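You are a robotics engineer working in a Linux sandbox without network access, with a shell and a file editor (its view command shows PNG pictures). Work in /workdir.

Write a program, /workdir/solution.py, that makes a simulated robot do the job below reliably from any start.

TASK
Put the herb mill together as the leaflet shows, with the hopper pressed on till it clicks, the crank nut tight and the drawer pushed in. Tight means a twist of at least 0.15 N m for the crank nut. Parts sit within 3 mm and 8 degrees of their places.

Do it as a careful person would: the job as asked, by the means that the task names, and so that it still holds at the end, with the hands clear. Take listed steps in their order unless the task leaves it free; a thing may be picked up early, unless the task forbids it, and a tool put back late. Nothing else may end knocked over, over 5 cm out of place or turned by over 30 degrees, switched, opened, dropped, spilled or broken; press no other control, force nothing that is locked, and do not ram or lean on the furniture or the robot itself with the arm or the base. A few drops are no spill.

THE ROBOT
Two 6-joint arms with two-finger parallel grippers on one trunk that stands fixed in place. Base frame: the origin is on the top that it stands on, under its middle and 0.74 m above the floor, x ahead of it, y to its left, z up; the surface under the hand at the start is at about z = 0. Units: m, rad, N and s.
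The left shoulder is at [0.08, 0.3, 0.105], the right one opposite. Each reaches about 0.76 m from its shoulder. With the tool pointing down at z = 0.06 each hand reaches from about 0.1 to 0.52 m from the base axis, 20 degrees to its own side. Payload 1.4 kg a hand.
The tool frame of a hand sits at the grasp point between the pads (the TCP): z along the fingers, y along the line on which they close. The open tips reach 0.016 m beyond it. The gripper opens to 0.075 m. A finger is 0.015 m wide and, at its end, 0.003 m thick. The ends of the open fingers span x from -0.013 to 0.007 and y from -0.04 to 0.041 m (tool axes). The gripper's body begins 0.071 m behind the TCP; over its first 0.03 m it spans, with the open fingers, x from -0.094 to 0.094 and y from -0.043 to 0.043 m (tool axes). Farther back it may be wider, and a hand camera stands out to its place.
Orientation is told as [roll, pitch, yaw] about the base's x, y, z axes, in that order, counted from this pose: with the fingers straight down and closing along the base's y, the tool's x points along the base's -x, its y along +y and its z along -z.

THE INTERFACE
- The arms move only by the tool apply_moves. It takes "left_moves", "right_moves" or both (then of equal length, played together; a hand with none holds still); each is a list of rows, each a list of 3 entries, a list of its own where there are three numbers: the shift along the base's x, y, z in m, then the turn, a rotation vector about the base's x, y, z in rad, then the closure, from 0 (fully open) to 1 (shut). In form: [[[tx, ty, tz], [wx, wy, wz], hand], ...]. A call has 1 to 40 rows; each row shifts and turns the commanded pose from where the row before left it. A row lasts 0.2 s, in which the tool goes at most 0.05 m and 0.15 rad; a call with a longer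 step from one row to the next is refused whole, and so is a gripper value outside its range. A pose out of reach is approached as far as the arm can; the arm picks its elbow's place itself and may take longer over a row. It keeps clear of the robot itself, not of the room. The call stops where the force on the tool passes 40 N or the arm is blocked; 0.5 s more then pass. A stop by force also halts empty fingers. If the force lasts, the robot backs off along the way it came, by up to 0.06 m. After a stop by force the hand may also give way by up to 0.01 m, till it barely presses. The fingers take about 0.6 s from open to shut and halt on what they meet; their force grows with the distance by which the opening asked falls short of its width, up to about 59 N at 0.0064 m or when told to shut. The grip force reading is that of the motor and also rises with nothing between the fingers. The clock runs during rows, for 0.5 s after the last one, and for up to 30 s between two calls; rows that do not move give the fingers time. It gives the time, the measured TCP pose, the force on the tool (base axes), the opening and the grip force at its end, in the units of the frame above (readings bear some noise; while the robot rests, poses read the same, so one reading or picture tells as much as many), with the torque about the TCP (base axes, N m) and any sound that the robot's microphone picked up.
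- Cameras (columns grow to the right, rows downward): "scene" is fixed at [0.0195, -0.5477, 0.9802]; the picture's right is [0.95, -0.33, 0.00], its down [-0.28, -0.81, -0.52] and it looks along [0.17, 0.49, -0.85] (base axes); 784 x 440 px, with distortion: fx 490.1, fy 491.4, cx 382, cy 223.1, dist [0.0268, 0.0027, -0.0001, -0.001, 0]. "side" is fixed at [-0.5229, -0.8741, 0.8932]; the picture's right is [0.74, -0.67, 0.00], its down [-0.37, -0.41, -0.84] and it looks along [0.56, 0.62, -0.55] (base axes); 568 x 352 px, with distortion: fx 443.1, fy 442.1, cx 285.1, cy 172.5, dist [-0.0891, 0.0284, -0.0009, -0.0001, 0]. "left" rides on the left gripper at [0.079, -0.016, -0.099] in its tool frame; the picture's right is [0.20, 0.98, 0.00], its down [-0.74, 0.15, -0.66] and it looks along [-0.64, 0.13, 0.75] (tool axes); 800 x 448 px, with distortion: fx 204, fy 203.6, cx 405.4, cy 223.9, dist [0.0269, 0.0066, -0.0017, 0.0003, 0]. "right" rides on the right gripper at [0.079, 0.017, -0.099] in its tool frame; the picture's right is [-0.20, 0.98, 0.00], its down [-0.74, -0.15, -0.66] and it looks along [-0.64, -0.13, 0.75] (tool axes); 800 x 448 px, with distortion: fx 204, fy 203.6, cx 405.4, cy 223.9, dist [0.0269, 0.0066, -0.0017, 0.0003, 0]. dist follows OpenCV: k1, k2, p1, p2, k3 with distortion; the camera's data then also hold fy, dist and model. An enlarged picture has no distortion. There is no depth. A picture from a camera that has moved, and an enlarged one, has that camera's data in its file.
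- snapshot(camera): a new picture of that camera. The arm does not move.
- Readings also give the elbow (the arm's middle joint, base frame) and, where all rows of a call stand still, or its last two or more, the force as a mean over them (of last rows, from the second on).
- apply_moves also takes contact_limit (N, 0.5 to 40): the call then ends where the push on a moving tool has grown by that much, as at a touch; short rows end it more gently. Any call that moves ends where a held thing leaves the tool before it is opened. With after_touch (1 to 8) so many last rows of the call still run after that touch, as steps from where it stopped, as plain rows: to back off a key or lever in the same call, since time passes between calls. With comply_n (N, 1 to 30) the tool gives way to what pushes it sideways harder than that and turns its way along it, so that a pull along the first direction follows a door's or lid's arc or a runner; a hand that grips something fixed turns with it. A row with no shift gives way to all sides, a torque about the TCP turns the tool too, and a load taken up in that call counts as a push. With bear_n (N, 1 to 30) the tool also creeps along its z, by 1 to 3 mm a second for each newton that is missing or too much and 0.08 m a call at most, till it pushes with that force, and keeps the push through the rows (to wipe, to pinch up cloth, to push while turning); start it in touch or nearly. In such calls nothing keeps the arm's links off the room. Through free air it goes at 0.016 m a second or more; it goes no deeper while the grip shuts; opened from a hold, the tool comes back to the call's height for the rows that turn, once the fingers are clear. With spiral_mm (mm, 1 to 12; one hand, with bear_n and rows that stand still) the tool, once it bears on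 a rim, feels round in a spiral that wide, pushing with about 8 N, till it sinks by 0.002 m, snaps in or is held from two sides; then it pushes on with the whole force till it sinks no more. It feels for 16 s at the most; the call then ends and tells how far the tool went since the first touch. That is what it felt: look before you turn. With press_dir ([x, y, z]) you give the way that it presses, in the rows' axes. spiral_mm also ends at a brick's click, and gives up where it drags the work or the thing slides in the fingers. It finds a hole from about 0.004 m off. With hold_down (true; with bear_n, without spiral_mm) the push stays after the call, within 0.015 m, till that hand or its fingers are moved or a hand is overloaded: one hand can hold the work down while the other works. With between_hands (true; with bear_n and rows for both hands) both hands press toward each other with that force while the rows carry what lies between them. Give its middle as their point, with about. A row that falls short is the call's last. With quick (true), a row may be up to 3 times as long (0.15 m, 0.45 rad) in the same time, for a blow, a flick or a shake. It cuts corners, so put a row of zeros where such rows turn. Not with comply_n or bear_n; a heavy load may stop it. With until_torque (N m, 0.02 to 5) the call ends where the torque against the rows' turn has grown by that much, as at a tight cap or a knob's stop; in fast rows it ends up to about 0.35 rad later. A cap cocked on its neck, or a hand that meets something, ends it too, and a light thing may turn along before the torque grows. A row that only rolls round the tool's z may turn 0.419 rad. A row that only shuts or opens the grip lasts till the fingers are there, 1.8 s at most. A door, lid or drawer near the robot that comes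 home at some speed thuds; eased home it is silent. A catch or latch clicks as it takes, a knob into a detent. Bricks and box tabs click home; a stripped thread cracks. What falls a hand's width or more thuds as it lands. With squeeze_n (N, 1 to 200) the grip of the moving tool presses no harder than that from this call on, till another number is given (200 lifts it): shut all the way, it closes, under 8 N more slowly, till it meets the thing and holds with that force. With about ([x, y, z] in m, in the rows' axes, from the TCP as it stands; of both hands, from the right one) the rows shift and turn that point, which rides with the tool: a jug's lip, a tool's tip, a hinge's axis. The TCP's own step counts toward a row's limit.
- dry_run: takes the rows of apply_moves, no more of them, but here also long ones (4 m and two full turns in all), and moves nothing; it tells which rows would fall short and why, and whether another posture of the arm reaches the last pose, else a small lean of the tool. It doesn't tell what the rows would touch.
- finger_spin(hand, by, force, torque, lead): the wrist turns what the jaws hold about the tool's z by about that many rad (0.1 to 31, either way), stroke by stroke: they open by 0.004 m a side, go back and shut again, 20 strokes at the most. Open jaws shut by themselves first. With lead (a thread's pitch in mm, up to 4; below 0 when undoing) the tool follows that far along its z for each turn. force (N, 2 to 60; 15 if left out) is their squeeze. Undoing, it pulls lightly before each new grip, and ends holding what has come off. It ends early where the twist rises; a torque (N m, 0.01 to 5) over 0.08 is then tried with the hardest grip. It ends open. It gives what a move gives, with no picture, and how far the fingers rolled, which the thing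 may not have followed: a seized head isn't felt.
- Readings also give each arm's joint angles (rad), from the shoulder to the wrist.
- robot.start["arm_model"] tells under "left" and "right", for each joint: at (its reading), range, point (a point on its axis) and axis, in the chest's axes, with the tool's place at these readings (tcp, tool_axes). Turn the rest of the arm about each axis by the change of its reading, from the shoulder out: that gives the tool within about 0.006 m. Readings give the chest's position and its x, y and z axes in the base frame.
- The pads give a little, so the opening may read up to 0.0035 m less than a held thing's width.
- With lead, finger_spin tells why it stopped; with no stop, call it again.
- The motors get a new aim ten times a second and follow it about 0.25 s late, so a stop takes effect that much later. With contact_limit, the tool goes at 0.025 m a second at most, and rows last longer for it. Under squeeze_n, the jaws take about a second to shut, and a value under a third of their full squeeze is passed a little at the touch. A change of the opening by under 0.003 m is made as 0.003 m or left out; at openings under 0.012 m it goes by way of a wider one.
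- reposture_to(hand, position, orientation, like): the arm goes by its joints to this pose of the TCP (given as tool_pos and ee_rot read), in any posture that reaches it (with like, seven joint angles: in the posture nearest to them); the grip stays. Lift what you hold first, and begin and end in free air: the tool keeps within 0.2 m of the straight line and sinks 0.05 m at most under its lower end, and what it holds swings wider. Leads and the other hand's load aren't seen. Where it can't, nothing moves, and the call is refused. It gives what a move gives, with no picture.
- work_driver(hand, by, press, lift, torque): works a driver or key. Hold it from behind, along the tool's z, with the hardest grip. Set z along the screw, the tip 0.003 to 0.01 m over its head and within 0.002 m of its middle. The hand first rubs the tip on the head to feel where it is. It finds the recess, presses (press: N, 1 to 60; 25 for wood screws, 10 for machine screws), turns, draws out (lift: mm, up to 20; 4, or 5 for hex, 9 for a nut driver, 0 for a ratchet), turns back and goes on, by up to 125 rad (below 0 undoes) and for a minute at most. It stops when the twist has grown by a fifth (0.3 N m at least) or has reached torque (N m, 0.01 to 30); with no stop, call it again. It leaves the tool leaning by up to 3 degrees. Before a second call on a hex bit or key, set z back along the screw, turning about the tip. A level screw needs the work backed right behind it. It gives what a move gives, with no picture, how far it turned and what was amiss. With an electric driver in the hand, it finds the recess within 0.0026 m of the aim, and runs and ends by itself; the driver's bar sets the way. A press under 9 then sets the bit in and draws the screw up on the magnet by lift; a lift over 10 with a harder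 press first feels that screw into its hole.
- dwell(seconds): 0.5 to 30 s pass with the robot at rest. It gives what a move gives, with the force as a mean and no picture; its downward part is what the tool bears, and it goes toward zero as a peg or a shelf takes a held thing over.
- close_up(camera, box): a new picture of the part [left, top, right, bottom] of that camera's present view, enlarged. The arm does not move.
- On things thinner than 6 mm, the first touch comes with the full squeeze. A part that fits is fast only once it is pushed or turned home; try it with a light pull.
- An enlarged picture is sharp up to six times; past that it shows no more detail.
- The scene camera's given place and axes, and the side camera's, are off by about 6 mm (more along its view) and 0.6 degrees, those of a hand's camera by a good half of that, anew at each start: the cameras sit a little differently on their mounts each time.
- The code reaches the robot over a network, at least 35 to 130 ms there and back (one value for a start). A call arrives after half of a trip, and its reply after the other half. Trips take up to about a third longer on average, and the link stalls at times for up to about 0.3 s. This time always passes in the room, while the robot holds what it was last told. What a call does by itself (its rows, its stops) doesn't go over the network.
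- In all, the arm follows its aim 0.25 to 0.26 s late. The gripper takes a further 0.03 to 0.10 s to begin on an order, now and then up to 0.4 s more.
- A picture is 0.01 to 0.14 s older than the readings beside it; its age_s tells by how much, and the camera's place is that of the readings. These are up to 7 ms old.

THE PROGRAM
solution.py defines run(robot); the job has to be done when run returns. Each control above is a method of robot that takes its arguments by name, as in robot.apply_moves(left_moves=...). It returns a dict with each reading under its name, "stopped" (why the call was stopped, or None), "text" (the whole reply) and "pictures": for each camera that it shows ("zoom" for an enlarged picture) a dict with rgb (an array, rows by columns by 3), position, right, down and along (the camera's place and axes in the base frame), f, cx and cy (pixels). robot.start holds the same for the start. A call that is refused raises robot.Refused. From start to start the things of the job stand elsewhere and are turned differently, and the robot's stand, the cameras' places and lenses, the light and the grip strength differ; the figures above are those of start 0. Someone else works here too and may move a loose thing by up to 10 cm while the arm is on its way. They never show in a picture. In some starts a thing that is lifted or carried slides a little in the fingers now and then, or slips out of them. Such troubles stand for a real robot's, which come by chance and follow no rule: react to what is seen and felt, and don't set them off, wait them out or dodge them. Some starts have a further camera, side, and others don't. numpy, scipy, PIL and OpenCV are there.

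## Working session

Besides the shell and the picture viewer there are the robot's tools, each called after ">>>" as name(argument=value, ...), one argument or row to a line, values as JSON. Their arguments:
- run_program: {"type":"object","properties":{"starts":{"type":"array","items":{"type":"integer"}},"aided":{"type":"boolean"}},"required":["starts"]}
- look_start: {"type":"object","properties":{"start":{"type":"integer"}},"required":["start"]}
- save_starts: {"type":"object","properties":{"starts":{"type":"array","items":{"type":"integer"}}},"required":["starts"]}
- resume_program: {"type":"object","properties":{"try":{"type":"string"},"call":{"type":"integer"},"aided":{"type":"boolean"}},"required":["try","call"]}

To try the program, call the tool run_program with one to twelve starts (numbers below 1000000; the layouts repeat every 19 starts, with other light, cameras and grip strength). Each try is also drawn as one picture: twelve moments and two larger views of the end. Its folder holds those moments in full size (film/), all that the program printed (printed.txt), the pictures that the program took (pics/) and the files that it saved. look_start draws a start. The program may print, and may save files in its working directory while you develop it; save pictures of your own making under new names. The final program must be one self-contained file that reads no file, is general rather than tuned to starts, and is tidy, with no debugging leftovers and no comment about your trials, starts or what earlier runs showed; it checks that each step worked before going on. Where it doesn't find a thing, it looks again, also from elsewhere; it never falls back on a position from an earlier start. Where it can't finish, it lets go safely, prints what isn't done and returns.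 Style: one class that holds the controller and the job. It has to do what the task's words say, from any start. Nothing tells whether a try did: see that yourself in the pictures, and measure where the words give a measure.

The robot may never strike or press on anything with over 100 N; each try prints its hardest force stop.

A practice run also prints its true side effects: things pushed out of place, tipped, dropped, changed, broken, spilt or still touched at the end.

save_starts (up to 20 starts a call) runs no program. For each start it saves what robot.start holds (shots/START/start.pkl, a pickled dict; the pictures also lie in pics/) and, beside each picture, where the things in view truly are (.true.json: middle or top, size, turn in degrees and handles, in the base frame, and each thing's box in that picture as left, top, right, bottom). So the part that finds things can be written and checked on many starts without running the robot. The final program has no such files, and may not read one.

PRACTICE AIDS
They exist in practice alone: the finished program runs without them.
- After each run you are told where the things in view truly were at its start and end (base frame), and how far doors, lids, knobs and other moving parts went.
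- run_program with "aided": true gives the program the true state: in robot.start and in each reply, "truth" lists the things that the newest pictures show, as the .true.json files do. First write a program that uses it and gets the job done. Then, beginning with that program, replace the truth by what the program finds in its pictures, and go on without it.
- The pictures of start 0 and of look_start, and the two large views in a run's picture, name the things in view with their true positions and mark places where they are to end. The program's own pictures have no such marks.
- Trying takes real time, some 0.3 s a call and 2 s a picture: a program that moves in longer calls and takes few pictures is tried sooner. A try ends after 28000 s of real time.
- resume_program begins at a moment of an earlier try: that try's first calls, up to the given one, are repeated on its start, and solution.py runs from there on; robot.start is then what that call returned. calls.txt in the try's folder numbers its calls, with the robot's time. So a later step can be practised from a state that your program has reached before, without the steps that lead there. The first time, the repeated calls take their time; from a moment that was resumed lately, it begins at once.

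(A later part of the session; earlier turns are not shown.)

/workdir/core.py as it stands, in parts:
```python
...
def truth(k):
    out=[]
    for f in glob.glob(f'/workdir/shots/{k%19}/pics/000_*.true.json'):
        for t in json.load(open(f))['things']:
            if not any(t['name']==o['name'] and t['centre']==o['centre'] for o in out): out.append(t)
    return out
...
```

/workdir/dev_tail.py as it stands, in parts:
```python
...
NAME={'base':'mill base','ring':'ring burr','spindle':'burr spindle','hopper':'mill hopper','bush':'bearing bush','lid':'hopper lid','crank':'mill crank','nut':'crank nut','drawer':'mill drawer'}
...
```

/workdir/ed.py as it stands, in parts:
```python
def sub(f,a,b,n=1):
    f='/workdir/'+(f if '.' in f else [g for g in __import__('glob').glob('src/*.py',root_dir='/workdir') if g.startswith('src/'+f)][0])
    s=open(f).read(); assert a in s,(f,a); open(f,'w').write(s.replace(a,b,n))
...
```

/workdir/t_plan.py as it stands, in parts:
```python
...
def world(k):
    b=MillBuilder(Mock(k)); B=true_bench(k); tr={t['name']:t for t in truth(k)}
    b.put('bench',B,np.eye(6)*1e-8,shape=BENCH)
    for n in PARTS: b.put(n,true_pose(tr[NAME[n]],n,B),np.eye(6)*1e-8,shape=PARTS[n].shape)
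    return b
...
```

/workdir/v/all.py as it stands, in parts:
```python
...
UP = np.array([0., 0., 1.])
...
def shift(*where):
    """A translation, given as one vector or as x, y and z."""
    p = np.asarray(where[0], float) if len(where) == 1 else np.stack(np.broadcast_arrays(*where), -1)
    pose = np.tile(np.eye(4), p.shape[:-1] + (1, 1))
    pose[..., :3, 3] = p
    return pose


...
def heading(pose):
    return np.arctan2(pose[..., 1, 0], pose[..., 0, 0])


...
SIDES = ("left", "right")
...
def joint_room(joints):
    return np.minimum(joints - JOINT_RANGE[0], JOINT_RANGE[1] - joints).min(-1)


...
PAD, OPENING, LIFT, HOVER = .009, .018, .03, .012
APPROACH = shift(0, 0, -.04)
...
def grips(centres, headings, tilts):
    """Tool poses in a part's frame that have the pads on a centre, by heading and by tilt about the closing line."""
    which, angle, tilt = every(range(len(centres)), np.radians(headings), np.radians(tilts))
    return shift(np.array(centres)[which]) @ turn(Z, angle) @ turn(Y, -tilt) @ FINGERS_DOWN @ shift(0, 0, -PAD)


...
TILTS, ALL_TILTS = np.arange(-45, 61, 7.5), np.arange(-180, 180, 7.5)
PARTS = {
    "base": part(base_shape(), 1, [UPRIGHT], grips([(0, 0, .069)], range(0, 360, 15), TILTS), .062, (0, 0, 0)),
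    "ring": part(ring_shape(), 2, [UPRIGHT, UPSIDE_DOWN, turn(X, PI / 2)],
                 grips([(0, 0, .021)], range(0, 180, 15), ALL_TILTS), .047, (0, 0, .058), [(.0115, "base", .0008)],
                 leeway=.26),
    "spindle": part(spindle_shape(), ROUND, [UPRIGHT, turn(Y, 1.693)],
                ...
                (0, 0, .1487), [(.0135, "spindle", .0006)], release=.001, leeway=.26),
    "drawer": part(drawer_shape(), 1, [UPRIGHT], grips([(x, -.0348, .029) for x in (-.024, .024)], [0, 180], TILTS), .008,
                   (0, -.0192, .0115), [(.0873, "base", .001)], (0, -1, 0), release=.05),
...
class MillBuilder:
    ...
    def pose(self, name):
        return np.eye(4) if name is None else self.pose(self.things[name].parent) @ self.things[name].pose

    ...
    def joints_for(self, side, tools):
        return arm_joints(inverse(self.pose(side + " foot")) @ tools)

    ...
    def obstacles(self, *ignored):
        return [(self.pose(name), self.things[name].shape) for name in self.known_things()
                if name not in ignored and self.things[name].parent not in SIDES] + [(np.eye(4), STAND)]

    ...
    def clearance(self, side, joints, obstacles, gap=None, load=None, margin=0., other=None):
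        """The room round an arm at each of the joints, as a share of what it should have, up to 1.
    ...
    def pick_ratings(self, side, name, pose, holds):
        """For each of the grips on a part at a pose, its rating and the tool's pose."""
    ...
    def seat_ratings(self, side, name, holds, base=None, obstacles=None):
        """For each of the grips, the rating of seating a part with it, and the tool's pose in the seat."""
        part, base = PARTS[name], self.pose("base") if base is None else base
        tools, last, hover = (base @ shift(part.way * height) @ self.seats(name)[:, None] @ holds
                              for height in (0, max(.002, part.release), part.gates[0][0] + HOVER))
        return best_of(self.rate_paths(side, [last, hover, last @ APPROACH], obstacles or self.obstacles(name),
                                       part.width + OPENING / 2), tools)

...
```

```bash
cd /workdir; cat src/j_*.py src/k_*.py; cat dev_tail.py; cat build.py; cat t_plan.py t_plan2.py mock.py
```

```text
    # ------------------------------------------------------------ tightening the nut

    def upright(self, name):
        """The pose that a part on the spindle would have if it didn't lean."""
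        base = self.pose("base")
        pose = base @ turn(Z, heading(inverse(base) @ self.pose(name)) * (name == "crank"))
        pose[:3, 3] = self.pose(name)[:3, 3]
        return pose

    def plan_tightening(self):
        """Which hand turns the nut and through which poses about it, and where and how the other holds the knob."""
        nut, crank, plans = self.upright("nut"), self.pose("base") @ PARTS["crank"].seat, []
        obstacles, gap = self.obstacles("nut", "crank"), PARTS["nut"].width + OPENING
        strokes = turn(Z, -np.arange(0, 4 * PI, STROKE_STEP))[:, None] @ grips([(0, 0, .0125)], [0], TILTS[TILTS >= 0])
        for side in SIDES:
            tools, other = nut @ strokes, OTHER[side]
            clear = self.rate_paths(side, [tools, tools @ APPROACH], obstacles + [(crank, KNOB_TRACK)], gap, 0) > .2
            joints = self.joints_for(side, tools[clear])
            for angle in np.arange(0, 2 * PI, PI / 12) if clear.any() else ():
                holds = crank @ turn(Z, angle) @ KNOB_GRIPS
                ratings = self.rate_paths(other, [holds, holds @ APPROACH], obstacles, KNOB_WIDTH + OPENING)
                for k in [k for k in np.argsort(-ratings)[:12:3] if ratings[k]]:
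                    good, lengths = clear.copy(), np.zeros(clear.shape, int)
                    good[clear] = self.apart(side, joints, [self.joints_for(other, holds[k])]) > HANDS_APART
                    for i in range(1, len(good)):
                        lengths[i] = (lengths[i - 1] + 1) * good[i]
                    last, tilt = np.unravel_index(lengths.argmax(), lengths.shape)
                    plans.append((lengths.max() * ratings[k] ** .3, side,
                                  strokes[last + 1 - lengths.max():last + 1, tilt], angle, KNOB_GRIPS[k]))
        best = max(plans, key=lambda plan: plan[0], default=(0,))
        if best[0] < 3:
            raise Setback("the hands can't reach the nut and the crank together")
        return best[1:]

    def turn_nut(self, side, stroke, pace=.97, **options):
        """Takes the nut at the first pose, turns it through the others and goes back; returns if it was stopped."""
        if not self.look(side, "nut")[0]:
            raise Setback("the nut isn't where it was")
        self.settle(side, self.upright("nut") @ stroke[0], .0025)
        if abs(self.fingers(side, 0) - PARTS["nut"].width + .0005) > .002:
            raise Setback("the fingers missed the nut")
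        self.put("nut", self.pose("nut"), spread(*[.001] * 3, *[.01] * 3), "base")
        path = self.joints_for(side, shift(-.002 * UP) @ self.upright("nut") @ stroke)
        stopped = self.drive(side, path[1:], pace, free=False, **options)["stopped"]
        self.fingers(side, PARTS["nut"].width + OPENING)
        path = self.joints_for(side, self.upright("nut") @ stroke)
        self.drive(side, path[norm(path - self.things[side].joints, axis=1).argmin()::-1], pace=.97)
        return stopped

    def find_crank(self, side):
        """Finds which way the crank points on the spindle."""
        def trial(pose):
            self.put("crank", pose, spread(.001, .001, .001, .05, .05, .15), "base")
            return support(self.try_match(view, "crank"))

        poses = self.upright("crank") @ turn(Z, np.arange(0, 2 * PI, .35))
        if view := self.enlarged(side, moved(poses, [.085, 0, .015]), .015):
            trial(max(poses, key=trial))
        if not self.measure(view, "crank", GOOD_MERIT):
            raise Setback("the crank doesn't show")

    def wind_crank(self, side, stroke, angle, within):
        """Turns the nut, and the crank along with it, till that stands at an angle to the base."""
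        for _ in range(12):
            self.find_crank(side)
            left = (heading(inverse(self.pose("base")) @ self.pose("crank")) - angle + within) % (2 * PI) - within
            if left < within:
                return
            self.turn_nut(side, stroke[:max(1, int(left / STROKE_STEP + .3)) + 1], pace=.75)
        raise Setback("the crank doesn't come round")

    def tighten_nut(self):
        """Screws the nut down with one hand while the other holds the crank, and leaves that as the leaflet shows."""
        side, stroke, angle, hold = self.plan_tightening()
        other, nut = OTHER[side], PARTS["nut"]
        self.rest(other)
        self.reach_to(side, "nut", inverse(self.pose("nut")) @ self.upright("nut") @ stroke[0], nut.width + OPENING)
        self.wind_crank(side, stroke, angle, .12)
        self.arms_apart = HANDS_APART / 2
        self.reach_to(other, "crank", inverse(self.pose("crank")) @ self.upright("crank") @ hold, KNOB_WIDTH + OPENING)
        self.fingers(other, 0)
        for _ in range(round(10 * 2 * PI / STROKE_STEP / len(stroke))):
            if abs(self.things[other].gap - KNOB_WIDTH) > .004:
                raise Setback("the fingers missed the crank's knob")
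            near = self.height("nut", nut.seat) < .0025
            if not self.turn_nut(side, stroke, .75 if near else .97, until_torque=SNUG_TWIST):
                self.things["nut"].pose[Z, 3] -= PITCH * len(stroke) * STROKE_STEP / 2 / PI
            elif near and self.turn_nut(side, stroke[:8], .4, until_torque=TIGHT_TWIST):
                break
        else:
            raise Setback("the nut doesn't get tight")
        self.fingers(other, KNOB_WIDTH + OPENING)
        self.line(other, self.pose(other) @ APPROACH)
        self.rest(other)
        self.arms_apart = ARMS_APART
        self.wind_crank(side, stroke, 0, .1)
        self.line(side, self.pose(side) @ APPROACH)

    # ------------------------------------------------------------ the job

    def drawer_rating(self, base):
        """How well the hands could put the drawer into the finished mill, were its base at that pose."""
        mill = [(base @ PARTS[name].seat, PARTS[name].shape) for name in ("base", "hopper", "lid", "crank")]
        obstacles, drawer = self.obstacles(*PARTS) + mill, PARTS["drawer"]
        hover = inverse(self.pose("bench")) @ base @ shift(drawer.way * (drawer.gates[0][0] + HOVER)) @ drawer.seat
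        if distance_to(SURROUNDINGS, moved(hover, drawer.hull)).min() < .012:
            return 0
        return min(max(self.seat_ratings(side, "drawer", drawer.grips, base, obstacles)[0].max() for side in SIDES),
                   max(self.rate_drawer_pushes(side, base, obstacles, drawer.release)[0] for side in SIDES))

    def swivel_base(self, angle):
        """Turns the base on the table by its collar, by up to about the angle."""
        for arc in (np.linspace(0, angle * share, 6) for share in (1, .6, .3)):
            tools = (self.pose("base") @ turn(Z, arc))[:, None] @ PARTS["base"].grips
            paths = [*tools, tools[0] @ APPROACH, tools[-1] @ APPROACH]
            ratings = np.array([self.rate_paths(side, paths, self.obstacles("base"), FULL_GAP) for side in SIDES])
            if ratings.max() > FAIR_RATING:
                break
        else:
            raise Setback("no hand can turn the base")
        which, k = np.unravel_index(ratings.argmax(), ratings.shape)
        side, grip = SIDES[which], PARTS["base"].grips[k]
        self.reach_to(side, "base", grip, FULL_GAP)
        self.fingers(side, 0)
        start, tool = self.pose("base"), self.pose(side)
        self.drive(side, self.joints_for(side, start @ turn(Z, arc[1:]) @ grip), pace=.4, free=False)
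        self.line(side, self.pose(side) @ turn(Z, np.sign(angle) * .002), free=False)
        end = self.pose(side) @ inverse(tool) @ start
        self.fingers(side, FULL_GAP)
        self.suppose("base", shift(end[:3, 3] * [1, 1, 0]) @ turn(Z, heading(end)), .1)
        self.line(side, self.pose(side) @ APPROACH, free=False)
        points = moved(self.pose("base"), PARTS["base"].hull)
        if not (self.look(side, "base")[0] and self.face(side, points, ["base"]) and self.look(side, "base")[0]):
            self.forget("base")

    def set_up_base(self):
        """Where the drawer's opening faces away from the hands, turns the base as little as will do."""
        for _ in range(6):
            self.find_parts()
            angle = next((angle for angle in SHORT_ANGLES
                          if self.drawer_rating(self.pose("base") @ turn(Z, angle)) > FAIR_RATING * (1 + 2 * bool(angle))), 0)
            if not angle:
                return
            self.swivel_base(np.clip(angle * 1.1, -1.2, 1.2))
        raise Setback("the base doesn't turn")

    def find_parts(self):
        """Looks for the parts that aren't known: round where each was last seen, then over the whole bench."""
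        x, y = every(np.arange(-.22, .34, .06), np.arange(-.48, .49, .06))
        bench = moved(self.pose("bench"), np.c_[x, y, 0 * x][(x < .17) | (np.abs(y) > .2)])
        for wide in (False, True, True, True):
            missing = [name for name in PARTS if name not in self.known_things()]
            if not missing:
                return
            for side in SIDES:
                self.rise(side, .19)
                self.rest(side)
            if wide or any(name not in self.things for name in missing):
                self.search(bench, 8)
            else:
                self.search(bench[cdist(bench, [self.pose(name)[:3, 3] * [1, 1, 0] for name in missing]).min(1) < .15], 3)
        if missing := [name for name in PARTS if name not in self.known_things()]:
            raise Setback("there is no sign of the " + " or the ".join(missing))

    def fit(self, name):
        """Gets a part from where it lies to its seat."""
        for _ in range(4):
            self.find_parts()
            if name == "crank":
                self.read_shank()
            side, tool, laying = self.plan(name)
            self.pick(side, name, tool)
            if laying is None:
                return self.insert(side, name)
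            self.lay_down(side, name, *laying)
        raise Setback(f"the {name} doesn't get to lie within reach")


# ================================================================ DEV
import os, pickle, time, json, glob
np.set_printoptions(precision=1, suppress=True, linewidth=200)
START = int(os.getcwd().split('start')[-1].split('_')[0]) if 'start' in os.getcwd() else 0

class Proxy:
    def __init__(s, robot): s._r, s.n, s.t, s.start, s.Refused, s.truth = robot, 0, 0, robot.start, robot.Refused, {}
    def __getattr__(s, k):
        def f(**a):
            s.n += 1; r = getattr(s._r, k)(**a); s.t = r.get('t', s.t); s.last = r if 'left_ft_force' in r else getattr(s, 'last', None)
            for t in (r.get('truth') or []): s.truth[t['name']] = t
            extra = [l for l in r['text'].split('\n') if not l.startswith(('t:', 'left_', 'right_', 'chest', 'taken')) and 'joints allow' not in l and 'of its own' not in l and l.strip()]
            if extra and k not in ('snapshot', 'close_up'): LOG(s, 'REPLY', extra)
            return r
        return f

def LOG(robot, *a):
    with open('log.txt', 'a') as f: print('%4d %6.1f' % (robot.n, robot.t), *a, file=f)

class Dev(MillBuilder):
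    def __init__(s, robot, resume=None):
        robot = Proxy(robot); s.moves = []; s.k = 0
        os.makedirs('ov', exist_ok=True)
        if resume:
            s.__dict__.update(pickle.load(open(resume, 'rb'))); s.robot = robot; s.postures = looking_postures(np.random.default_rng(0))
            for h in SIDES: s.things[h].__dict__.setdefault('droop', np.zeros(6)); s.things[h].__dict__.setdefault('lag', LAG)
            robot.n = int(resume.split('_')[-1][:-4])
            for n, t in s.things.items():
                if n in PARTS and t.shape and n != "spindle": t.shape = PARTS[n].shape
        else: super().__init__(robot)
    def log(s, *a): LOG(s.robot, *a)
    def checkpoint(s, tag):
        for v in s.lenses.values(): v.layers = {}
        pickle.dump({k: v for k, v in s.__dict__.items() if k not in ('robot', 'postures', 'moves') and not callable(v)}, open(f'ck_{tag}_{s.robot.n}.pkl', 'wb'))
    def try_match(s, view, name):
        eye = view.eye; prior = s.pose(name); cov = s.against(name, eye + ' camera')[1]; fit = super().try_match(view, name)
        quiet = getattr(s, 'quiet', None)
        if quiet is not None: quiet.append((support(fit), '%s%+.0f' % (name, prior[2, 2]), merit(fit)))
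        if fit is None: s.log('  match', eye, name, None); return fit
        if quiet is None: s.log('  match', eye, name, 'score %.2f sur %.0f n %d' % (fit.score, fit.surprise, len(fit.marks.points)), 'd', twist_between(prior, fit.pose) * 1000, 'sd', np.sqrt(np.diag(cov)) * 1000, 'px/mm %.1f' % (fit.marks.scale / 1000))
        view.__dict__.setdefault('drawn', []).append((pixels(view, moved(fit.pose, fit.marks.points)), fit.score, name, support(fit)))
        im = view.rgb[..., ::-1].copy(); best = {}
        for d in view.drawn:
            if d[2] not in best or d[3] > best[d[2]][3]: best[d[2]] = d
        if quiet is not None: best = {0: max(best.values(), key=lambda d: d[3])}
        for uv, sc, _, _ in best.values():
            for u in uv: cv2.circle(im, tuple(int(round(a * 16)) for a in np.clip(u, -99, 9999)), 16, (255, 255, 0) if sc > .3 else (255, 0, 255), -1, cv2.LINE_AA, 4)
        view.__dict__.setdefault('n', s.robot.n)
        if quiet is None and getattr(s, 'keep', None) and name in s.keep: pickle.dump((Record(**{**vars(view), 'layers': {}, 'image': None}), fit.pose, s.cover(view.pose[:3, 3], moved(fit.pose, s.things[name].shape.points), [name])), open('fit_%s_%04d.pkl' % (name, view.n), 'wb'))
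        cv2.putText(im, '%d %s ' % (view.n, eye[0]) + ' '.join('%s %.2f' % (d[2], d[1]) for d in best.values()), (4, 28), 0, 1, (0, 255, 255), 2)
        cv2.imwrite('ov/%04d.jpg' % view.n, im)
        return fit
    def drive(s, side, path, *a, **k):
        h = s.things[side]; before = (h.reading.copy(), h.aim.copy(), h.sense.copy()); goal = s.tools_at(side, path[-1]); p0 = s.pose(side)
        try: return super().drive(side, path, *a, **k)
        finally:
            s.moves.append((side, *before, h.reading.copy(), h.aim.copy(), h.sense.copy(), path[-1] - h.joints, dict(k)))
            s.log('drive', side, 'by', (goal - p0)[:3, 3] * 1000, 'to', goal[:3, 3] * 1000, 'err', twist_between(goal, s.pose(side)) * 1000, 'dq', (h.joints - path[-1]) * 1000, 'F', np.array(s.robot.last[side + '_ft_force']), k or '')
    def watch(s, side, name, seat, height, guide):
        r = super().watch(side, name, seat, height, guide)
        s.log('WATCH', name, 'h %.1f -> %.1f aside %.1f' % (height * 1000, r[1] * 1000, r[0] * 1000), rel(s, name, s.over_seat(name, seat, height, guide), guide), 'gap %.1f' % (s.things[side].gap * 1000), spin(s) if 'spindle' in s.fitted else ''); return r
    def finish(s): pickle.dump(s.moves, open('moves.pkl', 'wb')); s.log('cpu', time.process_time())
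    def err(s, name):
        t = s.robot.truth.get(NAME[name])
        if not t or name not in s.known_things(): return '?'
        P = s.pose(name); e = (moved(P, PARTS[name].middle) - t['centre']) * 1000
        return '%s tilt %.0f/%s yaw %.0f/%s' % (e, np.degrees(np.arccos(np.clip(P[2, 2], -1, 1))), t.get('tilt'), np.degrees(heading(P)), t.get('yaw'))
    def identify(s, place, names):
        s.quiet = []; r = super().identify(place, names); q, s.quiet = s.quiet, None
        s.log('IDENT', names, place * 1000, '->', r, s.err(r) if r else '', ' '.join('%s:%.0f/%.2f' % (n, u, m) for u, n, m in sorted([max(e for e in q[:-1] if e[1] == k) for k in {e[1] for e in q[:-1]}], reverse=True)[:3] + q[-1:]))
        return r
NAME={'base':'mill base','ring':'ring burr','spindle':'burr spindle','hopper':'mill hopper','bush':'bearing bush','lid':'hopper lid','crank':'mill crank','nut':'crank nut','drawer':'mill drawer'}
def rel(b, name, target, other='base'):
    R = b.pose('base')[:3, :3]; t = twist_between(target, b.pose(name)); sd = np.sqrt(np.diag(b.against(name, other)[1]))
    return 'off %s sd %s' % (t * 1000, sd * 1000)
def spin(b): return 'tip %s yaw %.0f'%(moved(inverse(b.pose('base'))@b.pose('spindle'),(0,0,.113))*1000,np.degrees(heading(b.pose('spindle'))))
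def search_all(b):
    b.get_bearings()
    x,y=every(np.arange(-.22,.34,.06),np.arange(-.48,.49,.06)); keep=(x<.17)|(np.abs(y)>.2)
    b.search(moved(b.pose('bench'),np.c_[x,y,0*x][keep]),8)
    for s in SIDES: b.rest(s)
    b.checkpoint('found')
def resume(robot, tag):
    t = robot.start['t']
    if t < 1: return Dev(robot)
    return Dev(robot, sorted(glob.glob(f'/workdir/runs/*_start{START}/ck_{tag}_*.pkl'))[-1])
import sys,glob
src=''.join(open(f).read() for f in sorted(glob.glob('/workdir/src/*.py')))
if len(sys.argv)>1:
    src+=open('/workdir/dev_tail.py').read()+'\n'+open(sys.argv[1]).read()
open('/workdir/solution.py','w').write(src); compile(src,'solution.py','exec'); print(len(src.split('\n')),'lines')
from mock import *
def world(k):
    b=MillBuilder(Mock(k)); B=true_bench(k); tr={t['name']:t for t in truth(k)}
    b.put('bench',B,np.eye(6)*1e-8,shape=BENCH)
    for n in PARTS: b.put(n,true_pose(tr[NAME[n]],n,B),np.eye(6)*1e-8,shape=PARTS[n].shape)
    return b
def tiltof(n,i): g=PARTS[n].grips[i]; return np.degrees(np.arctan2(-g[2,0],-g[2,2]))
if __name__=='__main__':
  for k in map(int,sys.argv[1:]):
    b=world(k); t0=time.time(); out=''
    for n in list(PARTS)[1:-1]:
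        s=''
        for side in SIDES:
            p=b.pick_ratings(side,n,b.pose(n))[0]; q=b.seat_ratings(side,n)[0]; r=p*q; i=r.argmax()
            s+=' %s%.2f@%.0f'%(side[0],r[i],tiltof(n,i)) if r[i]>0 else ' %s(%.1f,%.1f)'%(side[0],p.max(),q.max())
        out+=n[:3]+s+'|'; b.put(n,b.seats(n)[0],np.eye(6)*1e-8,'base')
    print(k,out,'%.0fs'%(time.time()-t0))
from t_plan import *
for k in map(int,sys.argv[1:]):
    b=world(k); t0=time.time(); out=''
    rs=[(a,b.drawer_rating(b.pose('base')@turn(Z,a))) for a in SHORT_ANGLES[:13]]
    a=next((a for a,r in rs if r>FAIR_RATING*(1+2*bool(a))),0); out+='yaw %d r0 %.2f turn %d |'%(np.degrees(heading(b.pose('base'))),rs[0][1],np.degrees(a)); b.put('base',b.pose('base')@turn(Z,a),np.eye(6)*1e-8)
    for n in list(PARTS)[1:]:
        s=''
        try:
          for _ in range(4):
            side,tool,lay=b.plan(n); g=inverse(b.pose(n))@tool; s+=' %s%.0f'%(side[0],np.degrees(np.arccos(-tool[2,2])))
            if lay is None: break
            s+='>(%.2f,%.2f)z%+.0f'%(*lay[0][:2,3],lay[0][2,2]); b.put(n,lay[0],np.eye(6)*1e-8)
        except Setback as e: s+=' FAIL'
        out+=n[:3]+s+'|'; b.put(n,b.pose('base')@b.seats(n)[0],np.eye(6)*1e-8,'base')
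    print(k,out,'%.0fs'%(time.time()-t0),flush=True)
from core import *
NAME={'base':'mill base','ring':'ring burr','spindle':'burr spindle','hopper':'mill hopper','bush':'bearing bush','lid':'hopper lid','crank':'mill crank','nut':'crank nut','drawer':'mill drawer'}
MID={'base':(0,-.013,.035),'ring':(0,0,.012),'spindle':(0,0,.0565),'hopper':(0,0,.03),'bush':(0,0,.0094),'lid':(0,0,.0105),'crank':(.0375,0,.017),'nut':(0,0,.007),'drawer':(0,0,.0187)}
def true_bench(k):
    b=[t for t in truth(k) if t['name']=='parts board']; c=np.mean([t['centre'] for t in b],0)
    return shift(c[0],c[1],0)@turn(Z,np.radians(b[0]['yaw']+90))
def true_pose(t,n,B=None):
    R=turn(Z,np.radians(t.get('yaw',0))); tilt=np.radians(t.get('tilt',0))
    if tilt>1: R=R@turn(Y,tilt)
    elif tilt and B is not None:
        p=moved(inverse(B),t['centre']); e=np.array([p[0],abs(p[1])-.29])/BOARD_HALF
        d=np.array([np.sign(e[0]),0,0]) if abs(e[0])>abs(e[1]) else np.array([0,np.sign(e[1])*np.sign(p[1]),0])
        R=nudged(R,np.r_[0,0,0,np.cross(UP,d)*tilt])
    return shift(t['centre'])@R@shift(-np.array(MID[n]))
class Mock:
    class Refused(Exception): pass
    def __init__(s,k):
        s.start=pickle.load(open(f'/workdir/shots/{k%19}/start.pkl','rb')); s.q={h:MillBuilder.joints_read(h,s.start) for h in SIDES}
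        s.cmd={h:arm_frames(s.q[h])[-1] for h in SIDES}; s.gap={h:.075 for h in SIDES}; s.n=0; s.t=0; s.width={h:0 for h in SIDES}
    def reply(s):
        r={'stopped':None,'text':'','t':s.t}
        for h in SIDES:
            T=FEET[h]@arm_frames(s.q[h])[-1]@inverse(FINGERS_DOWN); r[h+'_tool_pos']=T[:3,3]; r[h+'_ee_rot']=Rotation.from_matrix(T[:3,:3]).as_euler('xyz'); r[h+'_finger_gap']=s.gap[h]; r[h+'_ft_force']=[0,0,0]
        return r
    def apply_moves(s,**a):
        s.n+=1
        for h in SIDES:
            for p,w,g in a.get(h+'_moves',[]):
                assert norm(p)<=.05 and norm(w)<=.15 and 0<=g<=1,(p,w,g)
                s.cmd[h]=nudged(s.cmd[h],np.r_[p,w]); c=arm_joints(s.cmd[h]); s.q[h]=np.clip(s.q[h],c-LAG,c+LAG); s.gap[h]=max(s.width[h],.075*(1-g)); s.t+=.2
                if joint_room(c)<-.02: print('   LIMIT',h,c)
        s.t+=.6; return s.reply()
    def snapshot(s,camera): s.n+=1; return {'pictures':s.start['pictures']}
    def close_up(s,camera,box): s.n+=1; return {'pictures':{'zoom':s.start['pictures'][camera]}}
def restore(pat):
    f=sorted(glob.glob('/workdir/runs/'+pat))[-1]; k=int(f.split('start')[1].split('/')[0].split('_')[0]); b=MillBuilder(Mock(k)); fresh=b.things
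    b.__dict__.update(pickle.load(open(f,'rb')))
    for n,t in b.things.items():
        if n in PARTS and t.shape: t.shape=PARTS[n].shape
        if n in SIDES:
            for key,v in vars(fresh[n]).items(): t.__dict__.setdefault(key,v)
            b.robot.q[n]=t.reading.copy(); b.robot.cmd[n]=arm_frames(t.aim)[-1]; b.robot.gap[n]=t.gap
    return b
```

```bash
cd /workdir; cat src/c_*.py; cat ed.py lg.sh ov.py
```

```text
# ---------------------------------------------------------------- pictures

def make_view(picture):
    rgb = np.asarray(picture["rgb"])
    pose = pose_from(picture["position"], np.transpose([picture[key] for key in ("right", "down", "along")]))
    return Record(rgb=rgb, image=np.sqrt(rgb.astype(np.float32) + 4) * 16, pose=pose, size=np.array(rgb.shape[1::-1]),
                  focal=np.array([picture["f"], picture.get("fy", picture["f"])]), dist=picture.get("dist"),
                  centre=np.array([picture["cx"], picture["cy"]]), layers={})


def through_lens(view, local):
    """Pixels of points in the camera's frame."""
    depth = np.maximum(local[..., Z], 1e-3)
    x, y = local[..., X] / depth, local[..., Y] / depth
    if view.dist is not None:
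        k1, k2, p1, p2, k3 = view.dist
        r2 = x * x + y * y
        capped = np.minimum(r2, 6)
        gain = 1 + capped * (k1 + capped * (k2 + capped * k3)) + 2 * (p1 * y + p2 * x)
        x, y = x * gain + p2 * r2, y * gain + p1 * r2
    return np.stack([x * view.focal[0] + view.centre[0], y * view.focal[1] + view.centre[1]], -1)


def pixels(view, points):
    return through_lens(view, moved(inverse(view.pose), points))


def in_picture(view, uv, margin=3):
    return ((uv > margin) & (uv < view.size - 1 - margin)).all(-1)


def sample(image, uv):
    uv = np.clip(uv, -9, 9999).astype(np.float32)
    return cv2.remap(image, uv[..., 0], uv[..., 1], cv2.INTER_LINEAR, borderMode=cv2.BORDER_REPLICATE)


def blurred(view, sigma):
    if sigma not in view.layers:
        view.layers[sigma] = cv2.GaussianBlur(view.image, (0, 0), sigma)
    return view.layers[sigma]


def likeness(colours, paint):
    """How well colours fit a paint, from 0 to 1."""
    red, green, blue = np.moveaxis(2 * np.log(colours), -1, 0)
    redness, blueness, limits = red - green, red + blue - 2 * green, PAINTS[paint]
    within = np.minimum(np.minimum(redness - limits[..., 0], limits[..., 1] - redness),
                        np.minimum(blueness - limits[..., 2], limits[..., 3] - blueness))
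    return np.clip(.5 + within / .08, 0, 1)


def evidence(view, level):
    """Where edges of eight directions and each paint lie near, at 2 ** level pixels to the cell."""
    if ("cells", level) not in view.layers:
        if level == 1:
            image = cv2.resize(blurred(view, .7), None, fx=.5, fy=.5, interpolation=cv2.INTER_AREA)
            gx, gy = (cv2.Sobel(image, -1, *order) / 4 for order in ((1, 0), (0, 1)))
            xx, yy, xy = (gx * gx).sum(2), (gy * gy).sum(2), (gx * gy).sum(2)
            strength = np.clip((np.sqrt(np.hypot(xx - yy, 2 * xy)) - 4) / 14, 0, 1)
            doubled = np.arctan2(2 * xy, xx - yy)
            cells = [strength * np.clip(np.cos(doubled - i * np.float32(PI / 4)) * 2.5 - 1.3, 0, 1) for i in range(8)]
            cells += [likeness(image, paint) for paint in range(len(PAINTS))]
        else:
            evidence(view, level - 1)
            cells = [np.ascontiguousarray(cv2.dilate(cell, np.ones((2, 2)), anchor=(0, 0))[::2, ::2])
                     for cell in view.layers["cells", level - 1]]
        view.layers["cells", level] = cells
    if ("near", level) not in view.layers:
        view.layers["near", level] = np.array([
            (cv2.blur(cv2.dilate(cell, np.ones((3, 3))), (3, 3)) * 2 + cv2.GaussianBlur(cell, (3, 3), 0)) / 2.6
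            for cell in view.layers["cells", level]])
    return view.layers["near", level]


def cast(eye, targets, faces):
    """For the ray through each target, the first face it meets and how near: 1 at the target, 0 for none."""
    a, b, c = (faces - eye).astype(np.float32).swapaxes(0, 1)
    planes = np.cross(b, c), np.cross(c, a), np.cross(a, b)
    volume = (planes[0] * a).sum(1, keepdims=True)
    volume[np.abs(volume) < 1e-13] = np.inf
    u, v, w = ((targets - eye).astype(np.float32) @ (plane / volume).T for plane in planes)
    nearness = (u + v + w) * (np.minimum(np.minimum(u, v), w) >= 0)
    first = nearness.argmax(1)
    return first, nearness[np.arange(len(first)), first]


def outline(shape, eye):
    """Points and tangents of the shape's edges and of its outline as seen from the eye."""
    points, tangents = [shape.points], [shape.tangents]
    for pose, (r0, z0, r1, z1, count) in shape.cones:
        x, y, z = moved(inverse(pose), eye)
        cosine = (r0 + (r1 - r0) * (z - z0) / (z1 - z0)) / (np.hypot(x, y) + 1e-9)
        for side in (1, -1) if abs(cosine) < .98 else ():
            angle = np.arctan2(y, x) + side * np.arccos(cosine)
            a, b = moved(pose, [(r * np.cos(angle), r * np.sin(angle), h) for r, h in ((r0, z0), (r1, z1))])
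            points.append(a + np.outer((np.arange(count) + .5) / count, b - a))
            tangents.append(np.tile(unit(b - a), (count, 1)))
    return np.concatenate(points), np.concatenate(tangents)


def visible_marks(view, shape, pose, cover, most):
    """The shape's edge points that the view should show past the cover, with the paints on their two sides."""
    eye = moved(inverse(pose), view.pose[:3, 3])
    points, tangents = outline(shape, eye)
    local = moved(inverse(view.pose) @ pose, points)
    keep = in_picture(view, through_lens(view, local)) & (local[:, Z] > .02)
    keep = np.flatnonzero(keep & (np.abs((unit(points - eye) * tangents).sum(1)) < .95))
    count, keep = len(keep), keep[thinned(len(keep), 2 * most)]
    if not count:
        return None
    points, tangents = points[keep], tangents[keep]
    away = norm(points - eye, axis=1)
    faces = np.concatenate([shape.faces, moved(inverse(pose), cover.reshape(-1, 3)).reshape(-1, 3, 3)])
    clear = cast(eye, points, faces)[1] * (1 - .0012 / away) < 1
    if clear.sum() < 12:
        return None
    points, tangents, away = points[clear], tangents[clear], away[clear]
    scale = view.focal[0] / np.median(local[keep, Z])
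    aside = max(.0007, 2 / scale)
    across = unit(np.cross(tangents, points - eye)) * aside
    sides = []
    for side in (-1, 1):
        face, nearness = cast(eye, points + side * across, shape.faces)
        sides.append(np.where(nearness > .8, shape.paints[face], ANY))
    return Record(points=points, tangents=tangents, sides=np.array(sides), scale=scale, aside=aside * scale,
                  count=count * clear.mean())


def projected_marks(view, marks, pose):
    """The marks' pixels and normals, and how far they move along these for a twist of the pose."""
    points = moved(pose, marks.points)
    uv, *stepped = pixels(view, points + np.vstack([np.zeros(3), np.eye(3) * 1e-6])[:, None])
    slopes = (np.stack(stepped, -1) - uv[..., None]) / 1e-6
    along = unit(np.einsum("nij,nj->ni", slopes, marks.tangents @ pose[:3, :3].T))
    normals = along[:, ::-1] * [1, -1]
    pull = np.einsum("ni,nij->nj", normals, slopes)
    return uv, normals, np.c_[pull, np.cross(points - pose[:3, 3], pull)]


def find_edges(view, marks, uv, normals, reach):
    """The offset along each normal to the likeliest edge within about reach pixels, and its quality."""
    step = max(.5, reach / 6)
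    offsets = np.arange(-20, 21) * step
    image = blurred(view, .7 if step < 1 else 1.2 if step < 2.5 else 2.5)
    line = uv[:, None] + offsets[:, None] * normals[:, None]
    along = normals[:, None, ::-1] * [-1, 1] * np.clip(1.5 * step, 1.5, 4)
    profile = sum(sample(image, line + k * along) for k in (-1, 0, 1)) / 3
    span = 2 if step < .8 else 1
    contrast = norm(np.roll(profile, -span, 1) - np.roll(profile, span, 1), axis=2)
    quality = contrast ** 2 / (contrast ** 2 + 81) * (.8 + .2 * contrast / (contrast[:, 3:-3].max(1, keepdims=True) + 1e-6))
    quality *= (contrast >= np.roll(contrast, 1, 1)) & (contrast > np.roll(contrast, -1, 1))
    aside = int(np.clip(round(marks.aside / step), 2, 8))
    for side, paints in zip((-1, 1), marks.sides):
        quality *= .35 + .65 * np.roll(likeness(profile, paints[:, None]), -side * aside, 1)
    best = (quality * np.exp(-.5 * (offsets / reach) ** 2))[:, 5:-5].argmax(1) + 5
    rows = np.arange(len(best))
    a, b, c = (contrast[rows, best + k] for k in (-1, 0, 1))
    fraction = np.clip(.5 * (a - c) / np.minimum(a - 2 * b + c, -1e-6), -.5, .5)
    return offsets[best] + step * fraction, quality[rows, best] * in_picture(view, uv)


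def rough_poses(view, marks, pose, covariance, rng):
    """The few best poses of a coarse-to-fine random search within the covariance, and their blur in pixels."""
    _, normals, slopes = projected_marks(view, marks, pose)
    root = np.linalg.cholesky(covariance)
    _, widths, axes = np.linalg.svd(slopes @ root / np.sqrt(len(slopes)), full_matrices=False)
    if widths[0] < 2:
        return [pose], 2 * widths[0]
    top = next(level for level in range(1, 7) if np.prod(np.maximum(1, 3 * widths / 2 ** level)) < 2500 or level == 6)
    few = thinned(len(normals), 70)
    direction = np.round(np.arctan2(normals[few, 1], normals[few, 0]) / PI * 8).astype(int) % 8
    channels = np.vstack([direction, 8 + marks.sides[:, few]])
    to_twist = (root @ axes.T * (widths > .5)).T

    def rate(guesses, level):
        cells = evidence(view, level)
        uv = through_lens(view, moved(inverse(view.pose) @ nudged(pose, guesses @ to_twist), marks.points[few]))
        column, row = (np.clip((uv[..., k] + .5) / 2 ** level, 0, cells.shape[2 - k] - 1).astype(int) for k in (0, 1))
        edge, left, right = (cells[channel, row, column] for channel in channels)
        return ((.2 + edge) * (.3 + left) * (.3 + right)).mean(-1) / 2 - .003 * (guesses ** 2).sum(-1)

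    def distinct(guesses, rating, apart, count):
        chosen = []
        for _ in range(count):
            chosen.append(guesses[rating.argmax()])
            rating = np.where(norm((guesses - chosen[-1]) * widths, axis=1) < apart, -np.inf, rating)
            if rating.max() < rate(chosen[0][None], level)[0] * .7:
                break
        return np.array(chosen)

    level = top
    guesses = rng.normal(size=(int(np.clip(3 * np.prod(np.maximum(1, 3 * widths / 2 ** top)), 200, 4000)), 6))
    guesses *= np.clip(widths / 2 ** top, .3, 1.2) * (widths > .5)
    guesses[0] = 0
    seeds = distinct(guesses, rate(guesses, top), 1.5 * 2 ** top, 10)
    for level in np.repeat(range(top, 0, -1), 2):
        steps = rng.normal(size=(len(seeds), 50, 6)) * np.minimum(.5, .45 * 2 ** level / (widths + 1e-9)) * (widths > .5)
        steps[:, 0] = 0
        rating = rate(seeds[:, None] + steps, level)
        seeds, rating = seeds + steps[np.arange(len(seeds)), rating.argmax(1)], rating.max(1)
    return nudged(pose, distinct(seeds, rating, 4, 3) @ to_twist), 5


def refine(view, marks, pose, prior, covariance, reaches):
    """Draws the marks onto the picture's edges, held by the prior pose and its covariance."""
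    stiffness = np.linalg.inv(covariance)
    for reach in reaches:
        uv, normals, slopes = projected_marks(view, marks, pose)
        errors, quality = find_edges(view, marks, uv, normals, reach)
        weights = quality / (reach ** 2 + (1.5 * errors) ** 2) * min(1, 150 / len(errors))
        information = slopes.T @ (slopes * weights[:, None])
        pull = slopes.T @ (weights * errors) + stiffness @ twist_between(pose, prior)
        pose = nudged(pose, np.linalg.solve(information + stiffness, pull))
    twist = twist_between(prior, pose)
    return Record(pose=pose, information=information, marks=marks, surprise=twist @ stiffness @ twist,
                  score=np.mean(quality * np.exp(-.5 * (errors / reaches[-1]) ** 2)))


def match(view, shape, pose, covariance, cover, rng):
    """The best fit of a shape near a pose, or None where the view doesn't show it.

    The fit's covariance is the given one, widened by what the model's own errors allow.
    """
    marks = visible_marks(view, shape, pose, cover, 160)
    if marks is None:
        return None
    points = moved(pose, marks.points)
    middle = points.mean(0)
    ray, vague = middle - view.pose[:3, 3], .00012 + .2 / marks.scale
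    share = vague / np.sqrt(points.var(0).sum())
    carry = lever(pose[:3, 3] - middle)
    covariance = covariance + carry @ block_diag(np.eye(3) * vague ** 2 + np.outer(ray, ray) * share ** 2,
                                                 np.eye(3) * share ** 2) @ carry.T
    fine = max(1, .00022 * marks.scale)
    starts, blur = rough_poses(view, marks, pose, covariance, rng)
    reaches = np.geomspace(max(blur, 2 * fine), 1.3 * fine, 4)
    fit = max((refine(view, marks, start, pose, covariance, reaches) for start in starts), key=merit)
    marks = visible_marks(view, shape, fit.pose, cover, 260)
    if marks is None:
        return None
    fit = refine(view, marks, fit.pose, pose, covariance, fine * np.array([2.5, 1.8, 1.3, 1, 1]))
    fit.covariance = covariance
    return fit


def merit(fit):
    return -1 if fit is None else fit.score - .003 * fit.surprise



def support(fit):
    """How much of the picture's edges a fit explains, less those that it claims in vain."""
    return -np.inf if fit is None else (merit(fit) - .2) * fit.marks.count


def heading_support(view, key, poses, cover):
    """How well the edges of a key, such as a lug or a square shank, show at each of the poses."""
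    ratings = np.zeros(len(poses))
    for i, pose in enumerate(poses):
        if marks := visible_marks(view, key, pose, cover, 100):
            reach = max(1.5, .0004 * marks.scale)
            errors, quality = find_edges(view, marks, *projected_marks(view, marks, pose)[:2], reach)
            ratings[i] = (np.mean(quality * np.exp(-.5 * (errors / reach) ** 2)) - .2) * marks.count
    return ratings
def sub(f,a,b,n=1):
    f='/workdir/'+(f if '.' in f else [g for g in __import__('glob').glob('src/*.py',root_dir='/workdir') if g.startswith('src/'+f)][0])
    s=open(f).read(); assert a in s,(f,a); open(f,'w').write(s.replace(a,b,n))
def between(f,a,b,new):
    f='/workdir/'+(f if '.' in f else [g for g in __import__('glob').glob('src/*.py',root_dir='/workdir') if g.startswith('src/'+f)][0])
    s=open(f).read(); i=s.index(a); j=s.index(b,i) if b else len(s); open(f,'w').write(s[:i]+new+s[j:])
#!/bin/bash
# lg.sh RUN_K [regex to keep] [from] [to]
d=runs/${1%_*}_start${1#*_}; awk -v a=${3:-0} -v b=${4:-99999} '$1>=a && $1<=b' $d/log.txt | grep -E "${2:-.}" | sed "s/{.pace.: 0\.[0-9]*}//; s/{.pace.: 0\.[0-9]*, /{/; s/  */ /g; s/\[ /[/g; s/ \]/]/g" | cut -c1-${W:-190}
import sys,cv2,numpy as np,glob,os
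# usage: ov.py RUN_startK cols width first [last | more...]   overlays by call number
if os.path.exists('v/a.png'): os.remove('v/a.png')
d='runs/'+sys.argv[1].replace('_','_start'); cols=int(sys.argv[2]); w=int(sys.argv[3]); fs=sorted(glob.glob(d+'/ov/*.jpg')); sel=[]
for a in sys.argv[4:]:
    lo,hi=(a.split('-')*2)[:2]; sel+=[f for f in fs if int(lo)<=int(os.path.basename(f)[:4])<=int(hi)]
ims=[cv2.resize(cv2.imread(f),(w,int(w*.56)),interpolation=cv2.INTER_AREA) for f in sel]
while len(ims)%cols: ims.append(ims[0]*0)
cv2.imwrite('v/a.png',np.vstack([np.hstack(ims[i:i+cols]) for i in range(0,len(ims),cols)]))
```

```bash
cd /workdir; python3 - <<'E'
from ed import *
sub('e','grips([(x, -.0348, .029) for x in (-.024, .024)], [0, 180], TILTS)','grips([(x, -.0348, .031) for x in (-.015, .015)], [0, 180], TILTS)')
E
(python3 t_plan2.py 0 1 2 3 4 5 6 7 8 9 > /tmp/a.txt 2>&1 &) ; python3 t_plan2.py 10 11 12 13 14 15 16 17 18 > /tmp/b.txt 2>&1; sleep 5; cat /tmp/a.txt /tmp/b.txt
```

```text
0 yaw -59 r0 0.89 turn 0 |rin r15|spi r30|hop r38|bus l38|lid r30|cra l30|nut r30|dra l8>(0.16,-0.05)z+1 r8| 3s
1 yaw -107 r0 0.91 turn 0 |rin r15|spi l38|hop r45|bus r38|lid r24|cra r23>(0.14,-0.03)z+1 r30|nut r30|dra r30| 3s
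2 yaw 36 r0 0.89 turn 0 |rin l15|spi l15|hop l30|bus r15>(0.16,0.01)z+0 r30|lid l23|cra r30|nut r30|dra FAIL| 5s
3 yaw 2 r0 0.89 turn 0 |rin l15|spi l15|hop l30|bus l38|lid l29|cra l23|nut l38|dra FAIL| 3s
4 yaw -22 r0 0.89 turn 0 |rin l11|spi r23|hop l38|bus r30|lid r30|cra r30|nut r30|dra r38| 2s
5 yaw 94 r0 0.80 turn 0 |rin l15|spi l23|hop l28|bus r30>(0.32,0.17)z+0 l23|lid r30|cra r23>(0.11,-0.11)z+1 r30|nut l30|dra l15| 10s
6 yaw -114 r0 0.89 turn 0 |rin l15|spi l23|hop l28|bus r38|lid r30|cra r30|nut r30|dra l0| 3s
7 yaw 52 r0 0.88 turn 0 |rin l15|spi r30|hop l38|bus r23|lid r21|cra r11|nut r30|dra l0>(0.17,0.08)z+1 r30| 3s
8 yaw 127 r0 0.88 turn 0 |rin l15|spi r23|hop l30|bus r30|lid l23|cra r30|nut r30|dra l8| 3s
9 yaw 159 r0 0.89 turn 0 |rin l15|spi l15|hop l30|bus l38|lid r45|cra l30|nut l30|dra l8>(0.28,-0.07)z+1 l23| 2s
10 yaw -165 r0 0.89 turn 0 |rin r15|spi FAIL|hop l38|bus r38|lid r23|cra r23|nut r30|dra l8| 12s
11 yaw -91 r0 0.90 turn 0 |rin l15|spi l23|hop l38|bus r38|lid l30|cra r38|nut r30|dra l30| 3s
12 yaw -18 r0 0.89 turn 0 |rin l15|spi l23|hop l30|bus r38>(0.29,-0.12)z+0 r30|lid r30|cra l30|nut l38|dra l22| 5s
13 yaw -88 r0 0.87 turn 0 |rin l15|spi l15|hop l30|bus l38|lid l23|cra r15>(0.25,0.08)z+1 l23|nut l30|dra l8| 3s
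14 yaw 61 r0 0.85 turn 0 |rin l23|spi l38>(0.19,0.02)z-0 r37|hop l30|bus r38|lid r34|cra r15>(0.18,-0.06)z+1 l23|nut r30|dra r24| 4s
15 yaw 146 r0 0.89 turn 0 |rin l3|spi l15|hop l30|bus l38|lid r30|cra l38|nut r30|dra l8| 3s
16 yaw 74 r0 0.00 turn -45 |rin l15|spi l15|hop l30|bus r38|lid r38|cra r38|nut r38|dra l8| 2s
17 yaw 77 r0 0.00 turn -45 |rin l15|spi l23|hop l30|bus r38|lid l30|cra r32|nut l30|dra l0>(0.18,0.01)z+1 r30| 2s
18 yaw 103 r0 0.00 turn 29 |rin l15|spi l15|hop l30|bus l38|lid l37|cra r38|nut l38|dra l8| 2s
```

```bash
cd /workdir; cat > /tmp/t.py <<'E'
from t_plan import *
for k,n in ((2,'drawer'),(3,'drawer'),(10,'spindle')):
    b=world(k); P=b.pose(n); print(k,n,'pos',P[:3,3]*1000,'yaw',np.degrees(heading(P)),'z',P[:3,2],'bench',b.pose('bench')[:2,3]*1000,'base',b.pose('base')[:2,3]*1000, [t for t in truth(k) if t['name']==NAME[n]])
    part=PARTS[n]
    for side in SIDES:
        tools=(P@part.likes[:,None]@part.grips).reshape(-1,4,4)
        J=[b.joints_for(side,t) for t in (tools,shift(LIFT*UP)@tools,tools@APPROACH)]
        jr=np.min([joint_room(j) for j in J],0); good=jr>0.02
        print(' ',side,'reachable',good.sum(),'best room',jr.max(), 'pick',b.pick_ratings(side,n,P,part.grips)[0].max(),'seat',b.seat_ratings(side,n,part.grips)[0].max())
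        if good.any():
            c=[b.clearance(side,j[good],b.obstacles(n),part.width+OPENING,margin=m) for j,m in zip(J,(0,0,.02))]
            own=b.clearance(side,J[0][good],[(P,part.shape)],part.width+OPENING)
            o=np.argsort(-np.min(c,0))[:5]
            for i in o: print('    jr %.2f'%jr[good][i],'clear',np.round([x[i] for x in c],2).tolist(),'own %.2f'%own[i],'tilt %.0f'%np.degrees(np.arccos(-tools[good][i][2,2])))
E
PYTHONPATH=. python3 /tmp/t.py
```

```text
Traceback (most recent call last):
  File "/tmp/t.py", line 1, in <module>
    from t_plan import *
  File "/workdir/t_plan.py", line 1, in <module>
    from mock import *
  File "/workdir/mock.py", line 1, in <module>
    from core import *
  File "/workdir/core.py", line 2, in <module>
    exec(compile(''.join(open(f).read() for f in sorted(glob.glob('/workdir/src/*.py'))),'/workdir/v/all.py','exec'))
    ~~~~^^^^^^^^^^^^^^^^^^^^^^^^^^^^^^^^^^^^^^^^^^^^^^^^^^^^^^^^^^^^^^^^^^^^^^^^^^^^^^^^^^^^^^^^^^^^^^^^^^^^^^^^^^^^^
  File "/workdir/v/all.py", line 12, in <module>
    import cv2
ModuleNotFoundError: No module named 'cv2'
```

>>> look_start(
  start=10,
)

```text
t: 0.0
left_tool_pos: [0.3969, 0.2934, 0.1138]
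left_ee_rot: [-0.014, 0.014, 0.011]
left_ft_force: [-1.0, -0.9, 0.5]
left_moment: [0.0, -0.01, 0.01]
left_finger_gap: 0.0751
left_finger_force: 0.1
left_joint angles: [0.009, 0.438, 0.0, 1.335, 1.381, 1.557, 0.019]
left_elbow: [0.192, 0.2991, 0.344]
right_tool_pos: [0.3983, -0.2937, 0.1221]
right_ee_rot: [0.012, 0.017, -0.003]
right_ft_force: [-0.3, 0.2, 0.4]
right_moment: [-0.03, -0.02, -0.03]
right_finger_gap: 0.0751
right_finger_force: 0.1
right_joint angles: [0.01, 0.45, 0.0, 1.286, 1.422, 1.559, 0.014]
right_elbow: [0.195, -0.2989, 0.3429]
chest position: [-0.0, -0.0, 0.1051]
chest axes: [[1.0, 0.0, 0.0], [0.0, 1.0, 0.0], [0.0, 0.0, 1.0]]
pictures: runs/040_start10/pics/000_scene.png, runs/040_start10/pics/000_right.png, runs/040_start10/pics/000_left.png, runs/040_start10/pics/000_side.png
```

```bash
cd /workdir; cp /tmp/t.py t_tmp.py; python3 t_tmp.py
```

```text
2 drawer pos [181.2472 382.       7.5841] yaw -1.0154234064237129 z [-0.1736  0.      0.9848] bench [347.  82.] base [338.3588  97.5172] [{'name': 'mill drawer', 'centre': [0.178, 0.382, 0.026], 'size': [0.084, 0.113, 0.038], 'yaw': -1.0, 'tilt': 10, 'foot_top_z': [0.0, 0.052], 'box': [214, 220, 261, 267]}]
  left reachable 24 best room 0.388617059435445 pick 0.0 seat 0.7579516030718447
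    jr 0.07 clear [1.0, 1.0, 1.0] own -0.61 tilt 35
    jr 0.15 clear [1.0, 1.0, 1.0] own -0.31 tilt 20
    jr 0.13 clear [0.77, 1.0, 1.0] own -0.35 tilt 28
    jr 0.09 clear [1.0, 1.0, 0.75] own -0.26 tilt 28
    jr 0.21 clear [0.39, 1.0, 1.0] own -0.31 tilt 13
  right reachable 0 best room -0.2598289921398269 pick 0.0 seat 0.9858355319033099
3 drawer pos [478.4319 488.       8.6436] yaw 100.80269745788999 z [0.1908 0.     0.9816] bench [329.5 204. ] base [387.5463 216.9921] [{'name': 'mill drawer', 'centre': [0.482, 0.488, 0.027], 'size': [0.084, 0.113, 0.038], 'yaw': 101.0, 'tilt': 11, 'foot_top_z': [-0.004, 0.057], 'box': [249, 151, 275, 167]}]
  left reachable 0 best room -0.3097168491977884 pick 0.0 seat 0.9837585092567113
  right reachable 0 best room -0.2598289921398269 pick 0.0 seat 0.8928414413546502
10 spindle pos [649.7491  77.2134  16.8856] yaw -52.99999999999999 z [-0.5973  0.7927 -0.1219] bench [ 370. -128.] base [ 313.3646 -125.557 ] [{'name': 'burr spindle', 'centre': [0.616, 0.122, 0.01], 'size': [0.031, 0.031, 0.113], 'yaw': 127.0, 'tilt': 97, 'foot_top_z': [-0.015, 0.034], 'box': [231, 66, 243, 95]}]
  left reachable 207 best room 1.1774350356630499 pick 0.0 seat 0.9491209517993652
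    jr 0.21 clear [-1.04, -0.0, 0.74] own -0.64 tilt 27
    jr 0.74 clear [-1.19, -0.65, 0.02] own -1.19 tilt 42
    jr 0.67 clear [-1.09, -1.29, -1.21] own -0.52 tilt 44
    jr 0.41 clear [-1.3, -0.45, -0.34] own 0.31 tilt 37
    jr 0.93 clear [-1.3, -1.16, -0.91] own -1.30 tilt 47
  right reachable 183 best room 0.6557976470756086 pick 0.0 seat 0.9861994894172535
    jr 0.05 clear [-1.87, -1.36, -0.09] own -1.87 tilt 50
    jr 0.03 clear [-2.13, -1.93, -0.39] own -1.74 tilt 47
    jr 0.43 clear [-2.2, -0.85, -0.27] own -2.20 tilt 60
    jr 0.45 clear [-2.29, -0.04, -0.1] own -2.29 tilt 62
    jr 0.41 clear [-2.37, 0.29, -0.32] own -2.37 tilt 63
```

View /workdir/runs/040_start10/pics/000_scene.png

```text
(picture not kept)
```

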